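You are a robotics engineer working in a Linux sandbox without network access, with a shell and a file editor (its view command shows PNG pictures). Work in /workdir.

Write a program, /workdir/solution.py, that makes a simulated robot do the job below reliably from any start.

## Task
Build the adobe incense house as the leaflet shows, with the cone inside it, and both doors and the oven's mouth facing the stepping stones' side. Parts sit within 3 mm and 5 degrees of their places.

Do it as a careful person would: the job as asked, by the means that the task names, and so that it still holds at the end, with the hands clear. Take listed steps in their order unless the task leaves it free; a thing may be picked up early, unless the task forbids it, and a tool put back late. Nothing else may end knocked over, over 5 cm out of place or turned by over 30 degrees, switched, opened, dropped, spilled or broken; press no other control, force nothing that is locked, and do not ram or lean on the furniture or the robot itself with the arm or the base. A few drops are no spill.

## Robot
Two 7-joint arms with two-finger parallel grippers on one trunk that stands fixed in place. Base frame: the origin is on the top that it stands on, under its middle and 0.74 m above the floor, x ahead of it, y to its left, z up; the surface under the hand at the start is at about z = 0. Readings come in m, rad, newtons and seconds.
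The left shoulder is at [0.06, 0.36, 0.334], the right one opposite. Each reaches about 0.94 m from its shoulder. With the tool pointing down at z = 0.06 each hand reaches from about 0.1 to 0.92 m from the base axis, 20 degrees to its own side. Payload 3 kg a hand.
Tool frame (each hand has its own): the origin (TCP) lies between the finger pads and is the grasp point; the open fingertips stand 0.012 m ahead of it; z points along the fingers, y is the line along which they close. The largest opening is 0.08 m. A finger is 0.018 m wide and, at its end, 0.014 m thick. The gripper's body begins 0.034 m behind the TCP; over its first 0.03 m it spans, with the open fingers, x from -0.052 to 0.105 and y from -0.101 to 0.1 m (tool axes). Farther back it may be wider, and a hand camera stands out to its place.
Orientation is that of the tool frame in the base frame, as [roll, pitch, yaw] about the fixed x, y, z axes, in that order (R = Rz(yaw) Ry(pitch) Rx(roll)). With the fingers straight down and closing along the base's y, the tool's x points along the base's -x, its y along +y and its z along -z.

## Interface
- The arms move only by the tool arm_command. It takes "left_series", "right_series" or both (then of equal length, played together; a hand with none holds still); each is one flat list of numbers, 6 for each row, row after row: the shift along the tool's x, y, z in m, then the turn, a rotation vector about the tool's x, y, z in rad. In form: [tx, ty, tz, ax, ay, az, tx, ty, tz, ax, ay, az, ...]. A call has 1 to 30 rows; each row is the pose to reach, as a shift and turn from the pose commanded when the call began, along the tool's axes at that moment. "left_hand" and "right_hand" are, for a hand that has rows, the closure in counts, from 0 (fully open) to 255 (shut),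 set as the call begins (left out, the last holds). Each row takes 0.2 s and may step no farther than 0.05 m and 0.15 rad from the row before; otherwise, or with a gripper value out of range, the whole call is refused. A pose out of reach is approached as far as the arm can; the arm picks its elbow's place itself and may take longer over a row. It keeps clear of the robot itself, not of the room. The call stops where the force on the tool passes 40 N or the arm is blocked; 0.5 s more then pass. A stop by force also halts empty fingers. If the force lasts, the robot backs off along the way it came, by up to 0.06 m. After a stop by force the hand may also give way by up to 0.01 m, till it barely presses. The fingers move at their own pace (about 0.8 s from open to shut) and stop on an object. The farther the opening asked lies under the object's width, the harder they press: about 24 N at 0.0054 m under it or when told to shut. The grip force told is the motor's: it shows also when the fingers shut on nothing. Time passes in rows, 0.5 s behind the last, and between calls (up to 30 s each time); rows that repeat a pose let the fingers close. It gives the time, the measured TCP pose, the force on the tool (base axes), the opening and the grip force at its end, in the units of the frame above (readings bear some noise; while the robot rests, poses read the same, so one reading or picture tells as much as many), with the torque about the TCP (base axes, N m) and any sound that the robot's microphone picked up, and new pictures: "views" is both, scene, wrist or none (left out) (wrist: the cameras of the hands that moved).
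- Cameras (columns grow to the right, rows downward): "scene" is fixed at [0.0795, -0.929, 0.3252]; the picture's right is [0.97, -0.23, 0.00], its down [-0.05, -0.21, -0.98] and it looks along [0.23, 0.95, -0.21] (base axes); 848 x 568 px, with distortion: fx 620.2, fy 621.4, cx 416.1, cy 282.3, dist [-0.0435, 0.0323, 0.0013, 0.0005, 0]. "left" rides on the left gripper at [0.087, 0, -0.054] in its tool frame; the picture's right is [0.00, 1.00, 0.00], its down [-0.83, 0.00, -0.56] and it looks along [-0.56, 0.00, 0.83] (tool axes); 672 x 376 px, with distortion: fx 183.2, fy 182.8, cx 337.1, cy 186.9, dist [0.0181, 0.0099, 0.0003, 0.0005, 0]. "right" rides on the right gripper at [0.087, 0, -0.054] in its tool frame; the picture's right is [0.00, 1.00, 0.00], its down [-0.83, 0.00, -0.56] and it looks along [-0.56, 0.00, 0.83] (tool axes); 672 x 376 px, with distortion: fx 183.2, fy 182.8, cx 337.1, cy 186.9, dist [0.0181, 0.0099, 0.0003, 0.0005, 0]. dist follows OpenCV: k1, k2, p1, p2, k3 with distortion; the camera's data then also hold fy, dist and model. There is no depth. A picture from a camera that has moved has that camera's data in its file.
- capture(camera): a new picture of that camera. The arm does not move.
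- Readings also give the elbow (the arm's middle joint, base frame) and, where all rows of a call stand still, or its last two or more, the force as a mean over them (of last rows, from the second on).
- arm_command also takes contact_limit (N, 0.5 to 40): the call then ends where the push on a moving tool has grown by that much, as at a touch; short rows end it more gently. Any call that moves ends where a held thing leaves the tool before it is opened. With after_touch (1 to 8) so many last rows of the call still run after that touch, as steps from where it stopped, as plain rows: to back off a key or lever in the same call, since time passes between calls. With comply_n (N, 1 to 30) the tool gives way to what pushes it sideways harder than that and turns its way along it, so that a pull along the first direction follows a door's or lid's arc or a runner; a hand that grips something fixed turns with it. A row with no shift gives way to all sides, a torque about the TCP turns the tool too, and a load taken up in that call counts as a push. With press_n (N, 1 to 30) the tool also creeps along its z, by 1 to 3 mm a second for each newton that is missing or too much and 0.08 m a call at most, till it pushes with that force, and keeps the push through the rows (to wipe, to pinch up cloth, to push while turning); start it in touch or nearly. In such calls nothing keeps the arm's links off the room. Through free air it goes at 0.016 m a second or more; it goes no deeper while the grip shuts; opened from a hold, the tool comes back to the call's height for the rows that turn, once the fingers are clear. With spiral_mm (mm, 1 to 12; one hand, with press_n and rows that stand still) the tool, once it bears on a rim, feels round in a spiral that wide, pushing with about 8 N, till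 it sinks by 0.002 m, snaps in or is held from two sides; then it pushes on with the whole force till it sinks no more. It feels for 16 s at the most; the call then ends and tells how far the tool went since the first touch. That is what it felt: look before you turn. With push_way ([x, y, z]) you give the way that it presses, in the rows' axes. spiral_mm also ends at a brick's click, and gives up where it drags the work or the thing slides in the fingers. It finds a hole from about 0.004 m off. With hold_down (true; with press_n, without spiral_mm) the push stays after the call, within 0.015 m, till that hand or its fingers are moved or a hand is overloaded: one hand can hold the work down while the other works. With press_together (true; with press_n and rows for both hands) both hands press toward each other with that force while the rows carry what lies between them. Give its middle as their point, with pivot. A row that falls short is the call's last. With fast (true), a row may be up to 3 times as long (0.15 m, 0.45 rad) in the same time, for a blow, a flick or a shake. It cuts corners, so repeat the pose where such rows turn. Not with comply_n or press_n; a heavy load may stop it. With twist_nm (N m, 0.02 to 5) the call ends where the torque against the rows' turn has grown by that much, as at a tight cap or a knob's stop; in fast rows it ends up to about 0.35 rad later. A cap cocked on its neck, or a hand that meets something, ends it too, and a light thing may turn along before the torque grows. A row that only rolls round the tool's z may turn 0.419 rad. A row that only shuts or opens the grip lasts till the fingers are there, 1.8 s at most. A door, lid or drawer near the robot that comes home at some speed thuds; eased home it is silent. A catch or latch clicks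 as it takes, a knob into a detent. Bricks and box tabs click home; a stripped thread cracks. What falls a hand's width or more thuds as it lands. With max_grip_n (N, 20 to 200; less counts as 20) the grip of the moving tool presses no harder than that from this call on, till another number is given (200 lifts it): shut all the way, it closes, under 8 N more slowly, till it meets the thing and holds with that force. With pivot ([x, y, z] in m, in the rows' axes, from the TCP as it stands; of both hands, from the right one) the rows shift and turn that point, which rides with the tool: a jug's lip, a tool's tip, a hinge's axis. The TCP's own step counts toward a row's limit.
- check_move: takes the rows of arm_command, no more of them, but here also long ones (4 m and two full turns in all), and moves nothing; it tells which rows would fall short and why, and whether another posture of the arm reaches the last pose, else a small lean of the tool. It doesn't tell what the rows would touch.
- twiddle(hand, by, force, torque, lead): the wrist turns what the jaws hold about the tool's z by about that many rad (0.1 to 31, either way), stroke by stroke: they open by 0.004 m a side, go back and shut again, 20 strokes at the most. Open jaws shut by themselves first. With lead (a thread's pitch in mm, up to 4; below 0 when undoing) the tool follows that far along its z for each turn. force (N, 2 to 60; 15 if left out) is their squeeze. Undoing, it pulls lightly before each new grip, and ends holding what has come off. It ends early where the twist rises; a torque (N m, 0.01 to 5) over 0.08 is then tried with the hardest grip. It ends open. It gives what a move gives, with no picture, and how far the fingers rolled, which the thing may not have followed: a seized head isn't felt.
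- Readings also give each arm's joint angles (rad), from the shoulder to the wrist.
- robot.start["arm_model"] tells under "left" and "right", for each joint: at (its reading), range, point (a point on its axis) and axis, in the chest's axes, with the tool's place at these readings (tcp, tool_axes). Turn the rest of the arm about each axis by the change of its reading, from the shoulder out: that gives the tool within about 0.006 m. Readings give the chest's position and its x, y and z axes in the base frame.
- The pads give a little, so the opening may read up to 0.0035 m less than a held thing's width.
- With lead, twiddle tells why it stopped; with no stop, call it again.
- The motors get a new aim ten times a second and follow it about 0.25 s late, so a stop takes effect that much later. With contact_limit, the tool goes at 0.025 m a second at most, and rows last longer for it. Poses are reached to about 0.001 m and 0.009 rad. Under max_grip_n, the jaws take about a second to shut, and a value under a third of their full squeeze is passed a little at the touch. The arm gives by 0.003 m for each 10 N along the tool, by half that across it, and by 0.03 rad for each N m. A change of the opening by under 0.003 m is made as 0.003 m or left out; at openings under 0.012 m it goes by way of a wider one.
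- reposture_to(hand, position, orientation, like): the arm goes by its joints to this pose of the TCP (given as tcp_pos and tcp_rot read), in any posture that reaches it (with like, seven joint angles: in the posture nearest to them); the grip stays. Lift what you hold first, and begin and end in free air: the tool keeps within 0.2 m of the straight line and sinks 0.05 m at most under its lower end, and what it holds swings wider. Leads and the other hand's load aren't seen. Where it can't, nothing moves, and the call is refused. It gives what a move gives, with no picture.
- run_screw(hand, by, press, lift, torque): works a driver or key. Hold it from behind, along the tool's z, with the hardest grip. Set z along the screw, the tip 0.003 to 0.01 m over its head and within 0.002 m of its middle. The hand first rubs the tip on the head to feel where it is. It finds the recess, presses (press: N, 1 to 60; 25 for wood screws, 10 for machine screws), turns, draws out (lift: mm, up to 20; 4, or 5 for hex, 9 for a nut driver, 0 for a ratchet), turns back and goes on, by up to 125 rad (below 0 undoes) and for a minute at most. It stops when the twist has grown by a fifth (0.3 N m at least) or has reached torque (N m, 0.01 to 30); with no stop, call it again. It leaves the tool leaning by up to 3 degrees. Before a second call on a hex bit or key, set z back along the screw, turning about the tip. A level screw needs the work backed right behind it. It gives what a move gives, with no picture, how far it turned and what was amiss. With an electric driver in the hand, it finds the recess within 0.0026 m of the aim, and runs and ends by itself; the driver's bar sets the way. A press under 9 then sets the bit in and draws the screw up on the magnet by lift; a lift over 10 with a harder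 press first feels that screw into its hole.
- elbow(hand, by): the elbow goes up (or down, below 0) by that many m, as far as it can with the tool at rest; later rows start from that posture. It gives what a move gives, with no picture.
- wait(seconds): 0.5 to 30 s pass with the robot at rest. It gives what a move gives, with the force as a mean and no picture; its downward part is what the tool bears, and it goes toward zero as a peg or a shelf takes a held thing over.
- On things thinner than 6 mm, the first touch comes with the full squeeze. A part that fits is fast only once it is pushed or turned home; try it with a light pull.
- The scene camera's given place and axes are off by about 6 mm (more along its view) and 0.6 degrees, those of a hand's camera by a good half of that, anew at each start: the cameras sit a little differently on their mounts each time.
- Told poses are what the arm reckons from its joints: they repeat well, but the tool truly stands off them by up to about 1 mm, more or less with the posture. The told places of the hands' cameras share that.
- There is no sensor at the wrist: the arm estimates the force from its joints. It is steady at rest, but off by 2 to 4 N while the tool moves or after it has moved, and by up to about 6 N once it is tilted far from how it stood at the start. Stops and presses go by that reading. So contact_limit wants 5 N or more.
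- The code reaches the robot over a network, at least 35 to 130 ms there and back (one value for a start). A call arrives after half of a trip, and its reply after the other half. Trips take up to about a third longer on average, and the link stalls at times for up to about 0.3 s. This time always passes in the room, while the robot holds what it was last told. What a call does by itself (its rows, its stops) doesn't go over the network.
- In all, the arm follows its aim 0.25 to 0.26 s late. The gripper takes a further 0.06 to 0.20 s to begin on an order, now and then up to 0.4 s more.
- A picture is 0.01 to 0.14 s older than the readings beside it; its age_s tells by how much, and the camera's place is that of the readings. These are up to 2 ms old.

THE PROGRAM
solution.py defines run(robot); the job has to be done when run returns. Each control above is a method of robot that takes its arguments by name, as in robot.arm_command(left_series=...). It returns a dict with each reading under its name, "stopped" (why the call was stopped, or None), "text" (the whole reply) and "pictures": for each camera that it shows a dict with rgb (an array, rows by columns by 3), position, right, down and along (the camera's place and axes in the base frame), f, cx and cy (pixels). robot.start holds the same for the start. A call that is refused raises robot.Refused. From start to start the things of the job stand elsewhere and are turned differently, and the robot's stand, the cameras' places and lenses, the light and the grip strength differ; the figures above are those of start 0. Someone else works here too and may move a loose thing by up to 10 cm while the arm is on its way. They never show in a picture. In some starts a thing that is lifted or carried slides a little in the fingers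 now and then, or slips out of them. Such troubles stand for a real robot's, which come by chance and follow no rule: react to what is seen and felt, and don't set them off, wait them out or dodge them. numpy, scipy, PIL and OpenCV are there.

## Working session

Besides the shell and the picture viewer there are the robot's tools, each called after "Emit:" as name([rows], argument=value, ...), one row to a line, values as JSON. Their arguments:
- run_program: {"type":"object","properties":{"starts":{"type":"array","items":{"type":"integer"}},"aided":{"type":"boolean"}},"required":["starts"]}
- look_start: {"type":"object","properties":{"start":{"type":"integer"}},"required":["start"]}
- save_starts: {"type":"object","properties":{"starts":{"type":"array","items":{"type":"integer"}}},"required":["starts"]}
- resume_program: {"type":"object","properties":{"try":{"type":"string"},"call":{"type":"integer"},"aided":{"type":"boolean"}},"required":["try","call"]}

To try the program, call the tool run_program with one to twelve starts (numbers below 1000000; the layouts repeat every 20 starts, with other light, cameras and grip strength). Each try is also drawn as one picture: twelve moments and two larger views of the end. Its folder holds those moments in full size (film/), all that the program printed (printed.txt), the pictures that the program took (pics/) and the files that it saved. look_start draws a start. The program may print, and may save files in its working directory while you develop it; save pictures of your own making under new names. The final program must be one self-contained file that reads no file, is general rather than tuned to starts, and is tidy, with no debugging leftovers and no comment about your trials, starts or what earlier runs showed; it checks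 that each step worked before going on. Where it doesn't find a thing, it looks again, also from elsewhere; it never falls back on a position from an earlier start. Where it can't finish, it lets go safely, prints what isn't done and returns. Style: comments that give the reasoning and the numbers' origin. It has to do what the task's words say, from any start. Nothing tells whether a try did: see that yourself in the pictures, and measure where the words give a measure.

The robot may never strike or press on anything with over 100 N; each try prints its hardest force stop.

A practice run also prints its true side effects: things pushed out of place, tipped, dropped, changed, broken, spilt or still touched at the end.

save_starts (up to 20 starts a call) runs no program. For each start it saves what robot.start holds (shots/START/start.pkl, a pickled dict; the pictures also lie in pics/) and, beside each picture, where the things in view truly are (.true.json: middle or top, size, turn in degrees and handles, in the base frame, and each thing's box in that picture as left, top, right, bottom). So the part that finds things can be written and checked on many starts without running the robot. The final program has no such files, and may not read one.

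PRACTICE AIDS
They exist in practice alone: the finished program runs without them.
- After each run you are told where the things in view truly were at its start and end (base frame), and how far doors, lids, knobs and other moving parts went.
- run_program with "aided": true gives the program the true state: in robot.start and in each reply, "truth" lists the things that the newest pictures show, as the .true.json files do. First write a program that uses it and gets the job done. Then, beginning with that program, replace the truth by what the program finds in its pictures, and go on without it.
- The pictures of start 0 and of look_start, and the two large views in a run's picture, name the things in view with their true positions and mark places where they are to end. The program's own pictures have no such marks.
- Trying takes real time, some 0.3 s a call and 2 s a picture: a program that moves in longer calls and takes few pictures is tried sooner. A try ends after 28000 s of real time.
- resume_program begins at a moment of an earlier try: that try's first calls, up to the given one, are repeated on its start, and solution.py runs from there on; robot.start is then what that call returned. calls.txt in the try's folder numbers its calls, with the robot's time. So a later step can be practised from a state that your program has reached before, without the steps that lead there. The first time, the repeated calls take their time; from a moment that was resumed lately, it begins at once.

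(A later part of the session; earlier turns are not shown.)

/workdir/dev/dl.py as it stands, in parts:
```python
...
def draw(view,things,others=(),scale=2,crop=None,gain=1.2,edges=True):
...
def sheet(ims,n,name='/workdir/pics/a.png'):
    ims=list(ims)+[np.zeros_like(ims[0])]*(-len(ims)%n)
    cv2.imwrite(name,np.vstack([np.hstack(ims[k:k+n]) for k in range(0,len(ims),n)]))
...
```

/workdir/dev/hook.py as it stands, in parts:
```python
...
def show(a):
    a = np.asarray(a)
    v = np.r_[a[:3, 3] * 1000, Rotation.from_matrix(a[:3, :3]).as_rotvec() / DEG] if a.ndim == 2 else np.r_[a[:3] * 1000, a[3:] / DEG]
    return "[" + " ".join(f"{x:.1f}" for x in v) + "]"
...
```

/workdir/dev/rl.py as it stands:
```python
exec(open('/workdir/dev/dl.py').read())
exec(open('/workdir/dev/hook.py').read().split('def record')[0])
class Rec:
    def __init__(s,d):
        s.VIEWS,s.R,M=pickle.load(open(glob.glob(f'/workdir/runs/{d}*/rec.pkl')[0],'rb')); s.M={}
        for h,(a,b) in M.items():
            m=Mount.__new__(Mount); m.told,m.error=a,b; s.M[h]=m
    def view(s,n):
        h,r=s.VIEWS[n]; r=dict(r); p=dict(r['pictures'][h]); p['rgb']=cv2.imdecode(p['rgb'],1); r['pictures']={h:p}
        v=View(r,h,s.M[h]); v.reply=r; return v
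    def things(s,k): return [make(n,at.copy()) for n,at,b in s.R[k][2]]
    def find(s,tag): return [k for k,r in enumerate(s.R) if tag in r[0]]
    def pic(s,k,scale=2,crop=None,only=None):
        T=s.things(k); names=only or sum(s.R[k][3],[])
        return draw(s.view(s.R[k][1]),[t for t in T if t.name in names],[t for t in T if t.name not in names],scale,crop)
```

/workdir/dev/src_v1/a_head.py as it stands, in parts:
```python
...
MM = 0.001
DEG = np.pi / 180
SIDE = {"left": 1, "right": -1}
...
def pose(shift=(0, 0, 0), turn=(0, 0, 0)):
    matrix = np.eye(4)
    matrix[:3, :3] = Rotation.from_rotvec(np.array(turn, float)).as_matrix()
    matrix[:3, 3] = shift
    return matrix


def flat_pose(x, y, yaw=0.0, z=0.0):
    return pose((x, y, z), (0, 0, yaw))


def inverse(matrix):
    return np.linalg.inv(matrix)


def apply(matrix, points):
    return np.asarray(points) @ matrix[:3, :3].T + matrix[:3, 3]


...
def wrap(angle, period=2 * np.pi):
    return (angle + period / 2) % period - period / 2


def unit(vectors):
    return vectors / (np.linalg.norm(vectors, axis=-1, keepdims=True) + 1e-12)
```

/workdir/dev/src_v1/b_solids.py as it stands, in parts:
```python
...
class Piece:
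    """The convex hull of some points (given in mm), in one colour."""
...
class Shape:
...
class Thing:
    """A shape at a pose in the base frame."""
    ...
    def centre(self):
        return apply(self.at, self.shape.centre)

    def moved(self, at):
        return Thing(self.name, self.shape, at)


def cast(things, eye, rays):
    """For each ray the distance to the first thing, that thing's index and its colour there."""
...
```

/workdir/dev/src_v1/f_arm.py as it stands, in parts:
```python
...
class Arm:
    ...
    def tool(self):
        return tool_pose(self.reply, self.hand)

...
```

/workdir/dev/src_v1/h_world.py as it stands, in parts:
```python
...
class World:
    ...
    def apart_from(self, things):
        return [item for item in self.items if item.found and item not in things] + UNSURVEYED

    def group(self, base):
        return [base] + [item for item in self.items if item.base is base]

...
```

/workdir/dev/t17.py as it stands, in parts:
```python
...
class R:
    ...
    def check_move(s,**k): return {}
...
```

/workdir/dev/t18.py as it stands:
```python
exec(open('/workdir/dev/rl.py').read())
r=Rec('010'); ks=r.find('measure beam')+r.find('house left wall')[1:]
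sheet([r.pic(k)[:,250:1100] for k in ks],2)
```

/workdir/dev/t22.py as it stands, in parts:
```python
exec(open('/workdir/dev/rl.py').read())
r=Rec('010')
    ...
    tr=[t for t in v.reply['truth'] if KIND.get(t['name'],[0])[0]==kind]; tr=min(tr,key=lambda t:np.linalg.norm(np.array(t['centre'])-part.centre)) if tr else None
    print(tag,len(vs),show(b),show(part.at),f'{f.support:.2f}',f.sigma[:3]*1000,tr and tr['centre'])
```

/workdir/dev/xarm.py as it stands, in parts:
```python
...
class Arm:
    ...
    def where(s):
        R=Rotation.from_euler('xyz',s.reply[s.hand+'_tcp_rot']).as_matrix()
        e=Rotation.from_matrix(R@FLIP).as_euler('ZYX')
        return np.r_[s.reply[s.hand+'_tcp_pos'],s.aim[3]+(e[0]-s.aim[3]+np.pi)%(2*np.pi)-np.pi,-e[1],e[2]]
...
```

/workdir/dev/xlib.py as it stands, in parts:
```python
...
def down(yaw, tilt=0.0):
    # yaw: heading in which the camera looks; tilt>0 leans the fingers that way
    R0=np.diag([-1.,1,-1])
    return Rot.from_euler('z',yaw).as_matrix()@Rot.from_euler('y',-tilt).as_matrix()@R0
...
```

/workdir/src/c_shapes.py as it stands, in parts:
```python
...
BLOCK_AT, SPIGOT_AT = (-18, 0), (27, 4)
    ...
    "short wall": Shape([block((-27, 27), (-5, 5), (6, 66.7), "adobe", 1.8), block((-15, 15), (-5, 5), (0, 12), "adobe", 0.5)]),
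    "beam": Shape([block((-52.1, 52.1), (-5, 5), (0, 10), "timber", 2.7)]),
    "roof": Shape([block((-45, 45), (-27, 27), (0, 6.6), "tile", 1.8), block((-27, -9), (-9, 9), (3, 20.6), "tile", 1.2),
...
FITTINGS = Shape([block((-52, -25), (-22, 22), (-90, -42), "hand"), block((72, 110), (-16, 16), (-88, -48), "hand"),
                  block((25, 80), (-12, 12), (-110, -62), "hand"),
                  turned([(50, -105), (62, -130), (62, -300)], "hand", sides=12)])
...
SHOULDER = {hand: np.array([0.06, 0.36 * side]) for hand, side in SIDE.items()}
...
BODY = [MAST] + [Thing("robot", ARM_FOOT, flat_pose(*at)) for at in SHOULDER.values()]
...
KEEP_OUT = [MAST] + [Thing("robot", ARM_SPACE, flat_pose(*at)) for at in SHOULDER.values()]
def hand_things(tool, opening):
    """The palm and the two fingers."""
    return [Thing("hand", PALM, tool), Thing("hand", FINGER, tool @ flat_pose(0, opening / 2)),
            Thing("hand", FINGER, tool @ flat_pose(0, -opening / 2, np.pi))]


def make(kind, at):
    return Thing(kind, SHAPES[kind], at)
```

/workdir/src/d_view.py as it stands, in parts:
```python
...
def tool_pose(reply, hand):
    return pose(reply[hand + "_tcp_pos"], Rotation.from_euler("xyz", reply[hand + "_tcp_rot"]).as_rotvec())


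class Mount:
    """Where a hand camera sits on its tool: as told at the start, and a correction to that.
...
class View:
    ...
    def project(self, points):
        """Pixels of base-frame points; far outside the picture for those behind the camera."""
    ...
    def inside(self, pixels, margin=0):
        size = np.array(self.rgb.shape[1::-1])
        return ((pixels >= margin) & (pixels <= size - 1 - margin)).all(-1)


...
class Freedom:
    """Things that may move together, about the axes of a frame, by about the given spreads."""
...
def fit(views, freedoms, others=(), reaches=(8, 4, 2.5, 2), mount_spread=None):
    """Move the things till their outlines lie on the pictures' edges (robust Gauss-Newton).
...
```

```bash
cd /workdir && cat > dev/t23.py <<'E'
exec(open('/workdir/dev/rl.py').read())
r=Rec('010')
ks=r.find('measure beam'); ims=[]
T=r.things(ks[0])
for k in ks:
    v=r.view(r.R[k][1]); tcp=v.tool[:3,3]; part=min([t for t in T if t.name=='beam'],key=lambda t:np.linalg.norm(t.centre[:2]-[0.212,-0.215]))
    ims.append(draw(v,[part],[t for t in T if t is not part],4,(640,900),1.8))
sheet(ims,2)
E
python3 dev/t23.py
```

```text
(no output)
```

View /workdir/pics/a.png

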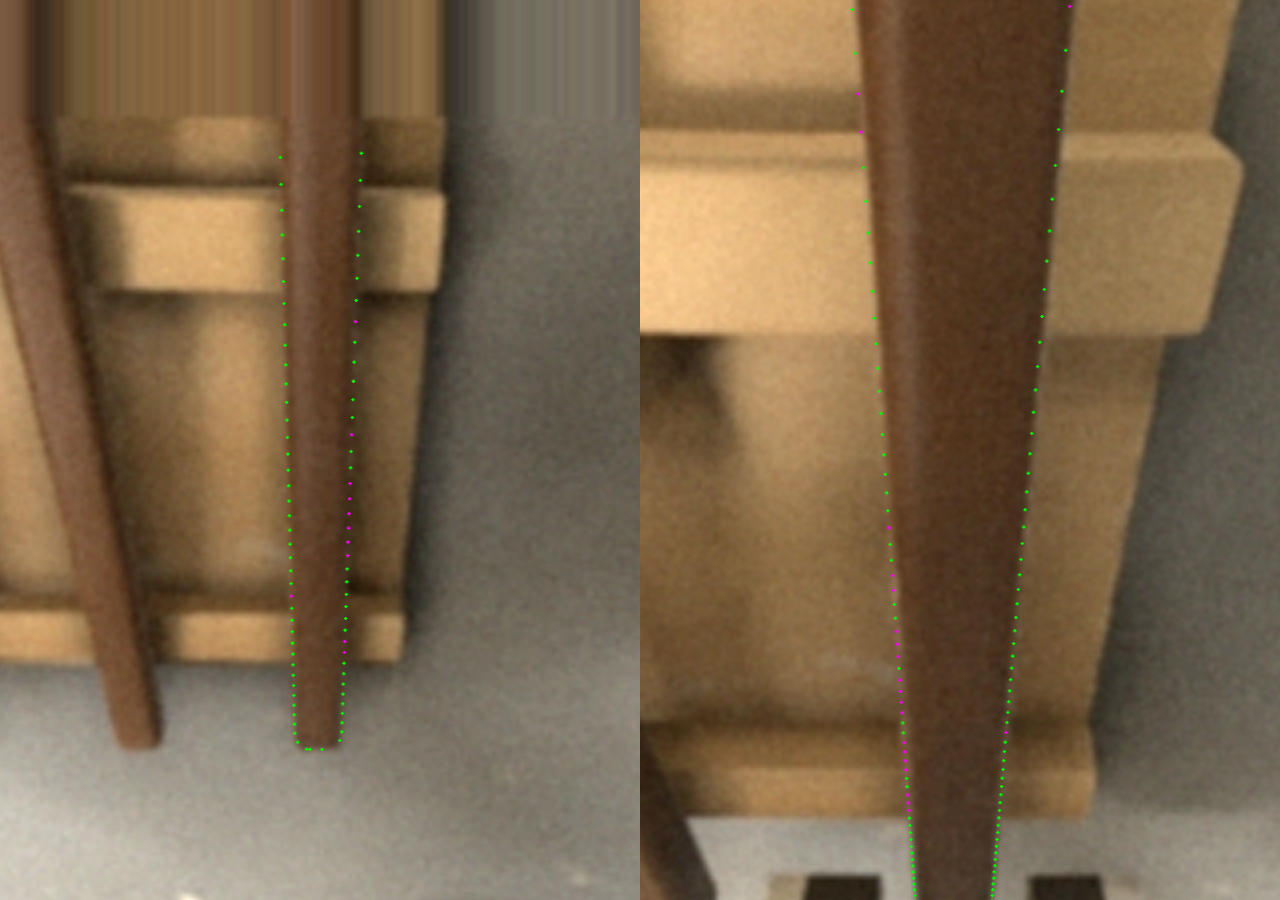

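```bash
cd /workdir && cat > dev/t23.py <<'E'
exec(open('/workdir/dev/rl.py').read())
r=Rec('010')
ks=r.find('measure beam'); ims=[]
T=r.things(ks[0]); V=[r.view(r.R[k][1]) for k in ks]
p0=min([t for t in T if t.name=='beam'],key=lambda t:np.linalg.norm(t.centre[:2]-[0.212,-0.215])); O=[t for t in T if t is not p0]
def beam(rc,re,L=52):
    P=[]
    for s in (-1,1):
        for a in np.linspace(0,np.pi/2,4):
            x=s*(L-re+re*np.sin(a)); ins=re*(1-np.cos(a))
            for sy,sz in itertools.product((-1,1),repeat=2):
                for b in np.linspace(0,np.pi/2,4): P.append((x,sy*(5-rc+(rc-ins)*np.cos(b)),5+sz*(5-rc+(rc-ins)*np.sin(b))))
    return Shape([Piece(P,'timber')])
for rc,re in ((2.7,2.7),(2.7,1.5),(2.7,0.5),(2,2),(2,1),(1.5,1.5),(1.2,1.2),(1.5,0.5)):
    out=[]
    for vs in (V[:1],V[1:],V):
        t=Thing('beam',beam(rc,re),flat_pose(0.212,-0.215,30.3*DEG,0.014)); f=Freedom([t],t.at,(5*MM,5*MM,0.7*MM),(0,0,8*DEG)); fit(vs,[f],O); out.append(show(f.total)[:-14]+f' {f.support:.2f}')
    print(rc,re,out)
v=V[1]; px=v.project(apply(p0.at,np.array([0.05,0,0.01]))); px2=v.project(apply(p0.at,np.array([-0.05,0,0.01])))
c=px if v.inside(px) else px2
im=cv2.getRectSubPix(v.rgb,(80,60),tuple(c)); cv2.imwrite('pics/a.png',cv2.resize(np.clip(im[...,::-1]*2.0,0,255).astype('uint8'),None,fx=9,fy=9,interpolation=cv2.INTER_CUBIC))
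E
python3 dev/t23.py
```

```text
2.7 2.7 ['[-0.1 0.0 -0. 0.88', '[-1.3 -0.2 0.1  0.97', '[-0.7 -0.2 0.2  0.89']
2.7 1.5 ['[0.5 0.0 -0.0 0.89', '[-0.3 -0.3 0.1 - 0.98', '[0.5 -0.2 0.4  0.89']
2.7 0.5 ['[1.0 0.0 -0.0  0.88', '[0.5 -0.3 0.1  0.98', '[1.1 -0.2 0.3  0.90']
2 2 ['[0.4 0.0 -0.0 0.93', '[-1.2 -0.2 -0.1 0.92', '[0.1 -0.2 0.3  0.86']
2 1 ['[0.8 0.0 -0.0 0.87', '[-0.5 -0.2 -0.1 0.92', '[0.5 -0.2 0.1  0.86']
1.5 1.5 ['[0.6 0.0 -0.0 0.94', '[-1.0 -0.2 -0.3 0.89', '[-0.5 -0.2 -0.0  0.85']
1.2 1.2 ['[0.7 -0.0 -0.0 0.91', '[-1.0 -0.2 -0.3 0.86', '[0.0 -0.2 0.1  0.79']
1.5 0.5 ['[1.1 -0.0 -0.0 0.93', '[-0.5 -0.2 -0.3 0.87', '[0.7 -0.2 0.1  0.84']
```

View /workdir/pics/a.png

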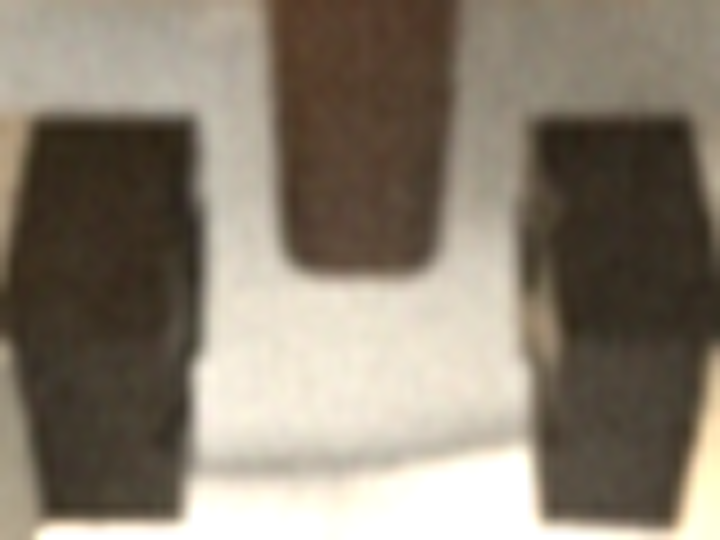

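```bash
cd /workdir && sed -i 's/block((-52.1, 52.1), (-5, 5), (0, 10), "timber", 2.7)/block((-52, 52), (-5, 5), (0, 10), "timber", (1.2, 2.6, 2.6))/' src/c_shapes.py && cat > src/f_arm.py <<'E'


# ----------------------------------------------------------------------------
# The arms
# ----------------------------------------------------------------------------

class Trouble(Exception):
    """A step did not go as planned; the message tells what was seen or felt."""


FINGERS_DOWN = np.diag([-1.0, 1.0, -1.0, 1.0])
FULL_OPENING = 0.08
RISE = np.array([0, 0, 1.0, 0, 0, 0])


def stance(x, y, z, heading=0.0, pitch=0.0, roll=0.0):
    """A pose of the tool. With no pitch or roll the fingers point straight down.

    The heading is the way the hand's camera looks, and counts whole turns of the wrist.
    Pitch swings the fingers that way, roll swings them along their closing line."""
    return np.array([x, y, z, heading, pitch, roll], float)


def tool_at(at):
    return pose(at[:3], Rotation.from_euler("ZYX", at[3:] * (1, -1, 1)).as_rotvec()) @ FINGERS_DOWN


def stance_of(tool, near):
    """The stance of a tool pose, with the heading that lies nearest to `near`."""
    axes = tool @ FINGERS_DOWN
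    heading = near + wrap(np.arctan2(axes[1, 0], axes[0, 0]) - near)
    return stance(*tool[:3, 3], heading, np.arcsin(np.clip(axes[2, 0], -1, 1)), np.arctan2(axes[2, 1], axes[2, 2]))


def raised(at, height, lean=0.0):
    """The stance brought up to a height, along a line that leans as pitched fingers would."""
    back = -np.tan(lean)
    return at + max(height - at[2], 0) * stance(back * np.cos(at[3]), back * np.sin(at[3]), 1)


def steps_along(start, waypoints, step, turn, holds=0):
    """Stances along straight legs, no more than `step` and `turn` apart, repeated at corners and at the end."""
    found = []
    for end, following in zip(waypoints, list(waypoints[1:]) + [waypoints[-1]]):
        change = end - start
        count = int(max(np.linalg.norm(change[:3]) / step, np.linalg.norm(change[3:]) / turn)) + 1
        found += [start + change * number / count for number in range(1, count + 1)]
        if unit(change[:3]) @ unit((following - end)[:3]) < 0.8:
            found += [end] * holds
        start = end
    return found


class Arm:
    """Every move is reckoned from the measured pose, which takes out the arm's steady error."""

    def __init__(self, robot, hand):
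        self.robot, self.hand, self.side = robot, hand, SIDE[hand]
        self.reply = robot.start
        self.mount = Mount(robot.start, hand)
        # Out of the other arm's way, and 80 mm above the leaflets.
        self.home = stance(0.44, 0.72 * self.side, 0.36, 1.0 * self.side)

    @property
    def tool(self):
        return tool_pose(self.reply, self.hand)

    @property
    def opening(self):
        return self.reply[self.hand + "_grip_width"]

    @property
    def stance(self):
        return self.stance_for(self.tool)

    def easiest_heading(self, point):
        """The wrist turns about 135 degrees either way from here."""
        x, y = point[:2] - SHOULDER[self.hand]
        return np.arctan2(y, x) + self.side * 33 * DEG

    def stance_for(self, tool):
        return stance_of(tool, self.easiest_heading(tool[:2, 3] - 0.207 * tool[:2, 2]))

    def strain(self, at):
        """A rough cost of how near a stance lies to the ends of the joints' ranges; infinite beyond them."""
        heading, pitch, roll = at[3:]
        # By the arm's model the last joint lies 0.207 m behind the fingers and 0.088 m beside the wrist,
        # which can be 0.21 to 0.72 m from the shoulder; a swivelled elbow gains a little more.
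        fingers = np.array([np.sin(pitch) * np.cos(heading), np.sin(pitch) * np.sin(heading), -np.cos(pitch)])
        joint = at[:3] - 0.207 * fingers
        twist = abs(heading - self.easiest_heading(joint))
        joint -= (*SHOULDER[self.hand], 0.334)
        outward = joint * (1, 1, 0)
        reach = np.linalg.norm(joint - 0.088 * unit(outward - fingers * (fingers @ outward)))
        if not 0.15 < reach < 0.7 or twist > 140 * DEG or abs(roll) > 15 * DEG or abs(pitch) > 62 * DEG:
            return np.inf
        return (max(0.28 - reach, 0) / 0.02 + max(reach - 0.55, 0) / 0.05 + max(twist - 95 * DEG, 0) / (12 * DEG)
                + twist / (360 * DEG) + abs(pitch) / (12 * DEG))

    def series(self, stances):
        here = inverse(self.tool)
        changes = [here @ tool_at(at) for at in stances]
        rows = [np.r_[change[:3, 3], Rotation.from_matrix(change[:3, :3]).as_rotvec()] for change in changes]
        return {self.hand + "_series": np.concatenate(rows).tolist()}

    def can_follow(self, waypoints):
        rows = steps_along(self.stance, waypoints, 0.3, 1.2)
        try:
            reply = self.robot.check_move(**self.series(rows))
        except self.robot.Refused as refusal:
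            print(f"The {self.hand} arm's way cannot be checked: {refusal}")
            return False
        if self.hand + " hand would fall short" in reply: show_check(self.hand, rows, reply)  # DEV
        return self.hand + " hand would fall short" not in reply

    def play(self, rows, **options):
        """Run through the rows; gives the reason if the arm stopped on the way."""
        for first in range(0, len(rows), 30):
            part = rows[first:first + 30]
            self.reply = self.robot.arm_command(**self.series(part), **options)
            if self.reply["stopped"]:
                return self.reply["stopped"]
            miss = stance_of(self.tool, part[-1][3]) - part[-1]
            if np.linalg.norm(miss[:3]) > 7 * MM or np.linalg.norm(miss[3:]) > 0.035:
                print("short", show(part[-1]), show(self.stance), self.reply["text"])  # DEV
                raise Trouble(f"the {self.hand} arm fell short of its aim")
        return None

    def go(self, *waypoints, step=0.04):
        """Through free air. The arm runs a row late, so corners are held for two more rows."""
        stopped = self.play(steps_along(self.stance, waypoints, step, 0.11, 2))
        if stopped:
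            raise Trouble(f"the {self.hand} arm stopped: {stopped}")

    def trim(self, at):
        """Close in on a stance. The joints stick and slip, so half a millimetre is the best to hope for."""
        for _ in range(3):
            miss = self.stance - at
            print("     trim", show(miss))  # DEV
            if np.linalg.norm(miss[:2]) < 0.5 * MM and abs(miss[2]) < 0.7 * MM and np.linalg.norm(miss[3:]) < 0.4 * DEG:
                break
            self.go(at)

    def feel(self, at, step):
        """Move with care, `step` to a row; tells whether the hand met something on the way."""
        # 7 N is just above the error of the arm's force reading.
        stopped = self.play(steps_along(self.stance, [at], step, 0.05, 1), contact_limit=7)
        print("     feel", show(self.stance - at), stopped, self.reply[self.hand + "_wrist_force"], self.opening)  # DEV
        return bool(stopped)

    def grip(self, opening):
        closure = int(round(255 * (1 - opening / FULL_OPENING)))
        self.reply = self.robot.arm_command(**{self.hand + "_series": [0.0] * 6, self.hand + "_hand": closure})

    def look(self):
        self.reply = self.robot.wait(seconds=0.5)
        return View({**self.reply, "pictures": self.robot.capture(camera=self.hand)["pictures"]}, self.hand, self.mount)

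    def settle_home(self):
        """Go to the home pose by the joints, which also puts a wandering elbow back upright."""
        angles = Rotation.from_matrix(tool_at(self.home)[:3, :3]).as_euler("xyz")
        try:
            self.reply = self.robot.reposture_to(hand=self.hand, position=self.home[:3].tolist(), orientation=angles.tolist(),
                                                 like=[-0.76, -0.09, 0.0, 2.1, 0.0, 1.13, 0.24])
        except self.robot.Refused as refusal:
            print(f"The {self.hand} arm keeps its posture: {refusal}")
        print("     posture", self.hand, self.reply[self.hand + "_joint angles"])  # DEV
E
cat > src/g_plan.py <<'E'


# ----------------------------------------------------------------------------
# Planning: grasps, clearances and routes
# ----------------------------------------------------------------------------

def in_corridor(at, farthest):
    """The stance, moved out from the arms' feet and the mast, and back to `farthest` from the leaflets."""
    nearest = 0.35 - 0.18 * min(((abs(at[1]) - 0.36) / 0.3) ** 2, 1)
    return stance(np.clip(at[0], nearest, farthest), *at[1:])


class Obstacles:
    """Fixed things, the robot's own body and the table, to measure clearances against."""

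    def __init__(self, things):
        self.solids = [(apply(thing.at, piece.points), piece.planes @ inverse(thing.at))
                       for thing in things + KEEP_OUT for piece in thing.shape.pieces]
        self.low = np.array([points.min(0) for points, _ in self.solids])
        self.high = np.array([points.max(0) for points, _ in self.solids])

    def gap(self, things, least=20 * MM):
        """The least clearance of some things, up to `least`. Face planes give a safe lower bound."""
        for thing in things:
            for piece in thing.shape.pieces:
                points = apply(thing.at, piece.points)
                least = min(least, points[:, 2].min())
                apart = np.maximum(self.low - points.max(0), points.min(0) - self.high).max(1)
                for number in np.nonzero(apart < least)[0]:
                    other_points, other_planes = self.solids[number]
                    planes = piece.planes @ inverse(thing.at)
                    least = min(least, max(apart[number],
                                           ((points @ other_planes[:, :3].T).min(0) + other_planes[:, 3]).max(),
                                           ((other_points @ planes[:, :3].T).min(0) + planes[:, 3]).max()))
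        return least

    def crowding(self, at, opening, lean=0.0, part=None, finger_margin=1 * MM):
        """The cost of coming down to a stance: 0 with room to spare, infinite with none.

        The fingers may touch the part, the rest of the hand may not."""
        finger_gap, hand_gap = 4 * MM, 16 * MM
        for rise in (0, 0.012, 0.03, 0.055, 0.085):
            tool = tool_at(raised(at, at[2] + rise, lean))
            palm, *fingers = hand_things(tool, opening)
            rest = [palm, Thing("hand", FITTINGS, tool)]
            finger_gap, hand_gap = self.gap(fingers, finger_gap), self.gap(rest, hand_gap)
            if part and not rise:
                hand_gap = Obstacles([part]).gap(rest, hand_gap)
            if finger_gap < finger_margin or hand_gap < 5 * MM:
                return np.inf
        return (4 * MM - finger_gap) / (1.5 * MM) + (16 * MM - hand_gap) / (4 * MM)

    def routes(self, start, end, opening, load=None):
        """Clear ways up, across and down again, lowest first. The load is a thing in the tool's frame."""
        def gap(at):
            tool = tool_at(at)
            carried = [load.moved(tool @ load.at)] if load else []
            return self.gap(hand_things(tool, opening) + [Thing("hand", FITTINGS, tool)] + carried)

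        needed = max(0.8 * min(gap(start), gap(end)), 3 * MM)
        # At 0.18 m a carried wall clears the house; at 0.34 m it clears the leaflets.
        for height, farthest, slanting in itertools.product((0.18, 0.25, 0.34), (1.0, 0.36), (True, False)):
            first, last = raised(start, height), raised(end, height)
            way = [in_corridor(at, farthest) for at in [first] + steps_along(first, [last], 0.15, 1.2)]
            if slanting and np.allclose([way[0], way[-1]], [first, last]):
                continue
            if not slanting:
                way = [first] + way + [last]
            checked = steps_along(start, way + [end], 0.02, 0.15) if slanting else steps_along(first, way, 0.02, 0.15)
            if all(gap(at) > needed for at in checked):
                way = [start] + way + [end]
                yield [at for before, at in zip(way, way[1:]) if not np.allclose(before, at)] or [end]


class Grasp:
    """The tool's pose in a part's frame, the width held, and the openings before and after."""

    def __init__(self, kind, x, floor, heading, pitch, width, spare):
        # The finger's end is 12 mm ahead of the tool's origin and reaches 9.3 mm to each side.
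        tip = 12 * np.array([abs(np.sin(pitch)), np.cos(pitch)]) + 9.3 * np.array([np.cos(pitch), abs(np.sin(pitch))])
        # At a beam's end, or laid far over, the fingers reach no farther in than upright ones would.
        back = np.sign(pitch) * (tip[0] - 9.3) * (abs(x) > 40 or abs(pitch) > 40 * DEG)
        self.tool = tool_at(stance((x - back * np.cos(heading)) * MM, -back * np.sin(heading) * MM, (floor + tip[1]) * MM,
                                   heading, pitch))
        # A pitched hand comes and goes along its fingers, away from what it leans away from.
        self.lean = pitch if abs(pitch) > 20 * DEG and "wall" not in kind else 0.0
        self.width = width * MM
        self.wide = (width + 2 * spare) * MM
        # Between two beams there is room only for the least step that the jaws can make.
        self.loose = (width + (3.3 if spare < 6 else 6)) * MM

    def hover(self, at):
        """The stance for a first look: fingertips above every loose part, and well above this stance."""
        return raised(at, max(0.11, at[2] + 0.045), self.lean)


ANY_WAY, TWO_WAYS = range(0, 360, 15), (0, 180)
# Where to hold each part: x, height of the fingertips, headings, width, and the spare room for each finger
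# on the way down (mm, degrees). The fingertips stay a millimetre or more above the rim of the part's seat.
HOLDS = {
    "holder": [(0, 8.5, ANY_WAY, 32.2, 10)],
    "cone": [(0, 10, ANY_WAY, 14.6, 10)],
    "door wall": [(0, 37, TWO_WAYS, 10, 6)],
    "plain wall": [(0, 37, TWO_WAYS, 10, 6)],
    "short wall": [(0, 37, TWO_WAYS, 10, 6)],
    # Beside a short wall there is no room for a finger, but the beams' ends stand out of the house.
    "beam": [(0, 2.5, TWO_WAYS, 10, 5), (49, 1, TWO_WAYS, 10, 5), (-49, 1, TWO_WAYS, 10, 5)],
    "roof": [(BLOCK_AT[0], 10.5, range(0, 360, 90), 18, 8)],
    "room": [(0, 12.5, (90, 270), 42, 10), (0, 21.5, TWO_WAYS, 36, 10)],
    "chimney": [(0, 7, ANY_WAY, 22.2, 10)],
    # A pad may lie right across the mouth, but not on one edge of it.
    "oven": [(0, 9.5, [angle for angle in ANY_WAY if angle % 180 not in (15, 165)], 41.8, 10)],
    "cactus": [(0, 42, TWO_WAYS, 13, 10)],
}
# The steepest pitches are for parts close to an arm's foot. They tip the camera up, out of the way.
GRASPS = {kind: [Grasp(kind, x, floor, heading * DEG, pitch * DEG, width, spare)
                 for x, floor, headings, width, spare in holds
                 for heading in headings for pitch in (0, -12, 12, -24, 24, -36, 36, -45, -53)]
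          for kind, holds in HOLDS.items()}


def pick_options(arms, part, obstacles):
    """(cost, arm, grasp, stance) for each way to take the part where it stands."""
    options = []
    for grasp in GRASPS[part.name]:
        stances = [(arm, arm.stance_for(part.at @ grasp.tool)) for arm in arms]
        strains = [max(arm.strain(at), arm.strain(grasp.hover(at))) for arm, at in stances]
        if min(strains) < np.inf:
            crowding = obstacles.crowding(stances[0][1], grasp.wide, grasp.lean, part)
            options += [(crowding + strain, arm, grasp, at) for strain, (arm, at) in zip(strains, stances)]
    return [option for option in options if option[0] < np.inf]


class Placing:
    """The costs of setting a part down at any of some goals, each given as (own cost, pose)."""

    def __init__(self, goals, obstacles):
        self.goals, self.obstacles, self.known = goals, obstacles, {}

    def options(self, arm, hold, opening):
        """(cost, goal's number, stance) for an arm whose tool is at `hold` in the part's frame."""
        for number, (own_cost, goal) in enumerate(self.goals):
            tool = goal @ hold
            # For a round part many holds and goals come to the same tool pose.
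            key = arm.hand, opening, (tool.round(4) + 0.0).tobytes()
            if key not in self.known:
                at = arm.stance_for(tool)
                cost = max(arm.strain(at), arm.strain(at + 0.06 * RISE))
                # Opening fingers may just brush a neighbouring beam, which has play in its notches.
                self.known[key] = cost + (self.obstacles.crowding(at, opening, finger_margin=-0.9 * MM) if cost < np.inf else 0), at
            cost, at = self.known[key]
            if cost < np.inf:
                yield own_cost + cost, number, at


class Attempts:
    """Options by rising cost. One that proves out of reach makes those with like stances dearer."""

    def __init__(self, costs, limit):
        self.costs, self.limit = np.array(costs, float), limit

    def __iter__(self):
        for _ in range(self.limit):
            if np.isfinite(self.costs).any():
                self.last = self.costs.argmin()
                self.costs[self.last] = np.inf
                yield self.last

    def shun(self, arms, stances, hopeless=True):
        alike = np.array([arm is arms[self.last] for arm in arms])
        apart = np.linalg.norm((np.array(stances) - stances[self.last]) / (0.04, 0.04, 0.04, 0.45, 0.25, 0.25), axis=1)
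        self.costs += alike * np.where(hopeless & (apart < 1e-3), np.inf, 2 * np.exp(-apart ** 2))


def plan_transfer(arms, parts, goals, world):
    """The part, arm, grasp and route to it, such that the arm can then also set it on one of the goals."""
    placing = Placing(goals, Obstacles(world.apart_from(parts if len(parts) == 1 else [])))
    obstacles = {part: Obstacles(world.apart_from([part])) for part in parts}
    options = [(cost + more + abs(place[3] - pick[3]) / np.pi + part.failures.get((arm, grasp), 0), part, arm, grasp, pick, place)
               for part in parts for cost, arm, grasp, pick in pick_options(arms, part, obstacles[part])
               for more, _, place in placing.options(arm, grasp.tool, grasp.loose)]
    if not options:
        return None
    costs, _, users, _, picks, places = zip(*options)
    attempts, approaches = Attempts(costs, 70), {}
    for number in attempts:
        cost, part, arm, grasp, pick, place = options[number]
        load, hover, lift = part.moved(inverse(grasp.tool)), grasp.hover(pick), pick + 12 * MM * RISE
        if (part, arm, grasp) not in approaches:
            way = next(obstacles[part].routes(arm.stance, hover, grasp.wide), None)
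            leaving = [load.moved(tool_at(at) @ load.at) for at in steps_along(lift, [hover], 8 * MM, 1)]
            clear = way and obstacles[part].gap(leaving) > 1 * MM and arm.can_follow(way + [pick, lift, hover])
            approaches[part, arm, grasp] = way if clear else None
        way = approaches[part, arm, grasp]
        if not way:
            attempts.shun(users, picks)
            continue
        onward = next(obstacles[part].routes(hover, over_place(load, place, world), grasp.width, load), None)
        if onward and arm.can_follow(way + onward + [place]):
            print("  plan", part.name, arm.hand, f"cost {cost:.1f}", show(pick), show(place), len(way), len(onward), f"{onward[-2][2]:.2f}")  # DEV
            return part, arm, grasp, way
        attempts.shun(users, places, hopeless=False)
    return None


def over_place(load, place, world):
    """The stance for a first look at a place: with the load above the whole house, which may have been moved."""
    foot = (tool_at(place) @ load.at)[2, 3]
    top = max(apply(item.at, item.shape.points)[:, 2].max() for item in world.group(world.plinth))
    return place + max(top - foot + 12 * MM, 45 * MM) * RISE


def plan_look(arms, thing, side, world):
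    """An arm and its route to a close view of one side (a base-frame angle) of a thing, or None."""
    obstacles = Obstacles(world.apart_from([]))
    options = []
    for arm, off, (distance, height), pitch in itertools.product(
            arms, (0, -20, 20, -40, 40, -60, 60), ((0.09, 0.085), (0.1, 0.11), (0.12, 0.14), (0.13, 0.18)), (0, 20, -20)):
        angle = side + off * DEG
        eye = np.r_[thing.centre[:2] + distance * np.array([np.cos(angle), np.sin(angle)]), height]
        tool = tool_at(stance(0, 0, 0, angle + np.pi, pitch * DEG))
        tool[:3, 3] = eye - (tool @ arm.mount.told)[:3, 3]
        at = arm.stance_for(tool)
        cost = max(arm.strain(at), arm.strain(raised(at, 0.11))) + abs(off) / 15 + height / 0.025
        if cost < np.inf and cast([thing] + world.apart_from([thing]) + BODY, eye, unit(thing.centre - eye)[None])[1][0] == 0:
            options.append((cost + 2 * obstacles.crowding(at, FULL_OPENING, finger_margin=3.9 * MM), arm, at))
    attempts = Attempts([option[0] for option in options], 15)
    for number in attempts:
        cost, arm, at = options[number]
        way = next(obstacles.routes(arm.stance, raised(at, 0.11), FULL_OPENING), None)
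        if way and arm.can_follow(way + [at]):
            print("  look plan", thing.name, arm.hand, f"cost {cost:.1f}", show(at))  # DEV
            return arm, way + [at]
        attempts.shun(*list(zip(*options))[1:])
    return None
E
```

```text
(no output)
```

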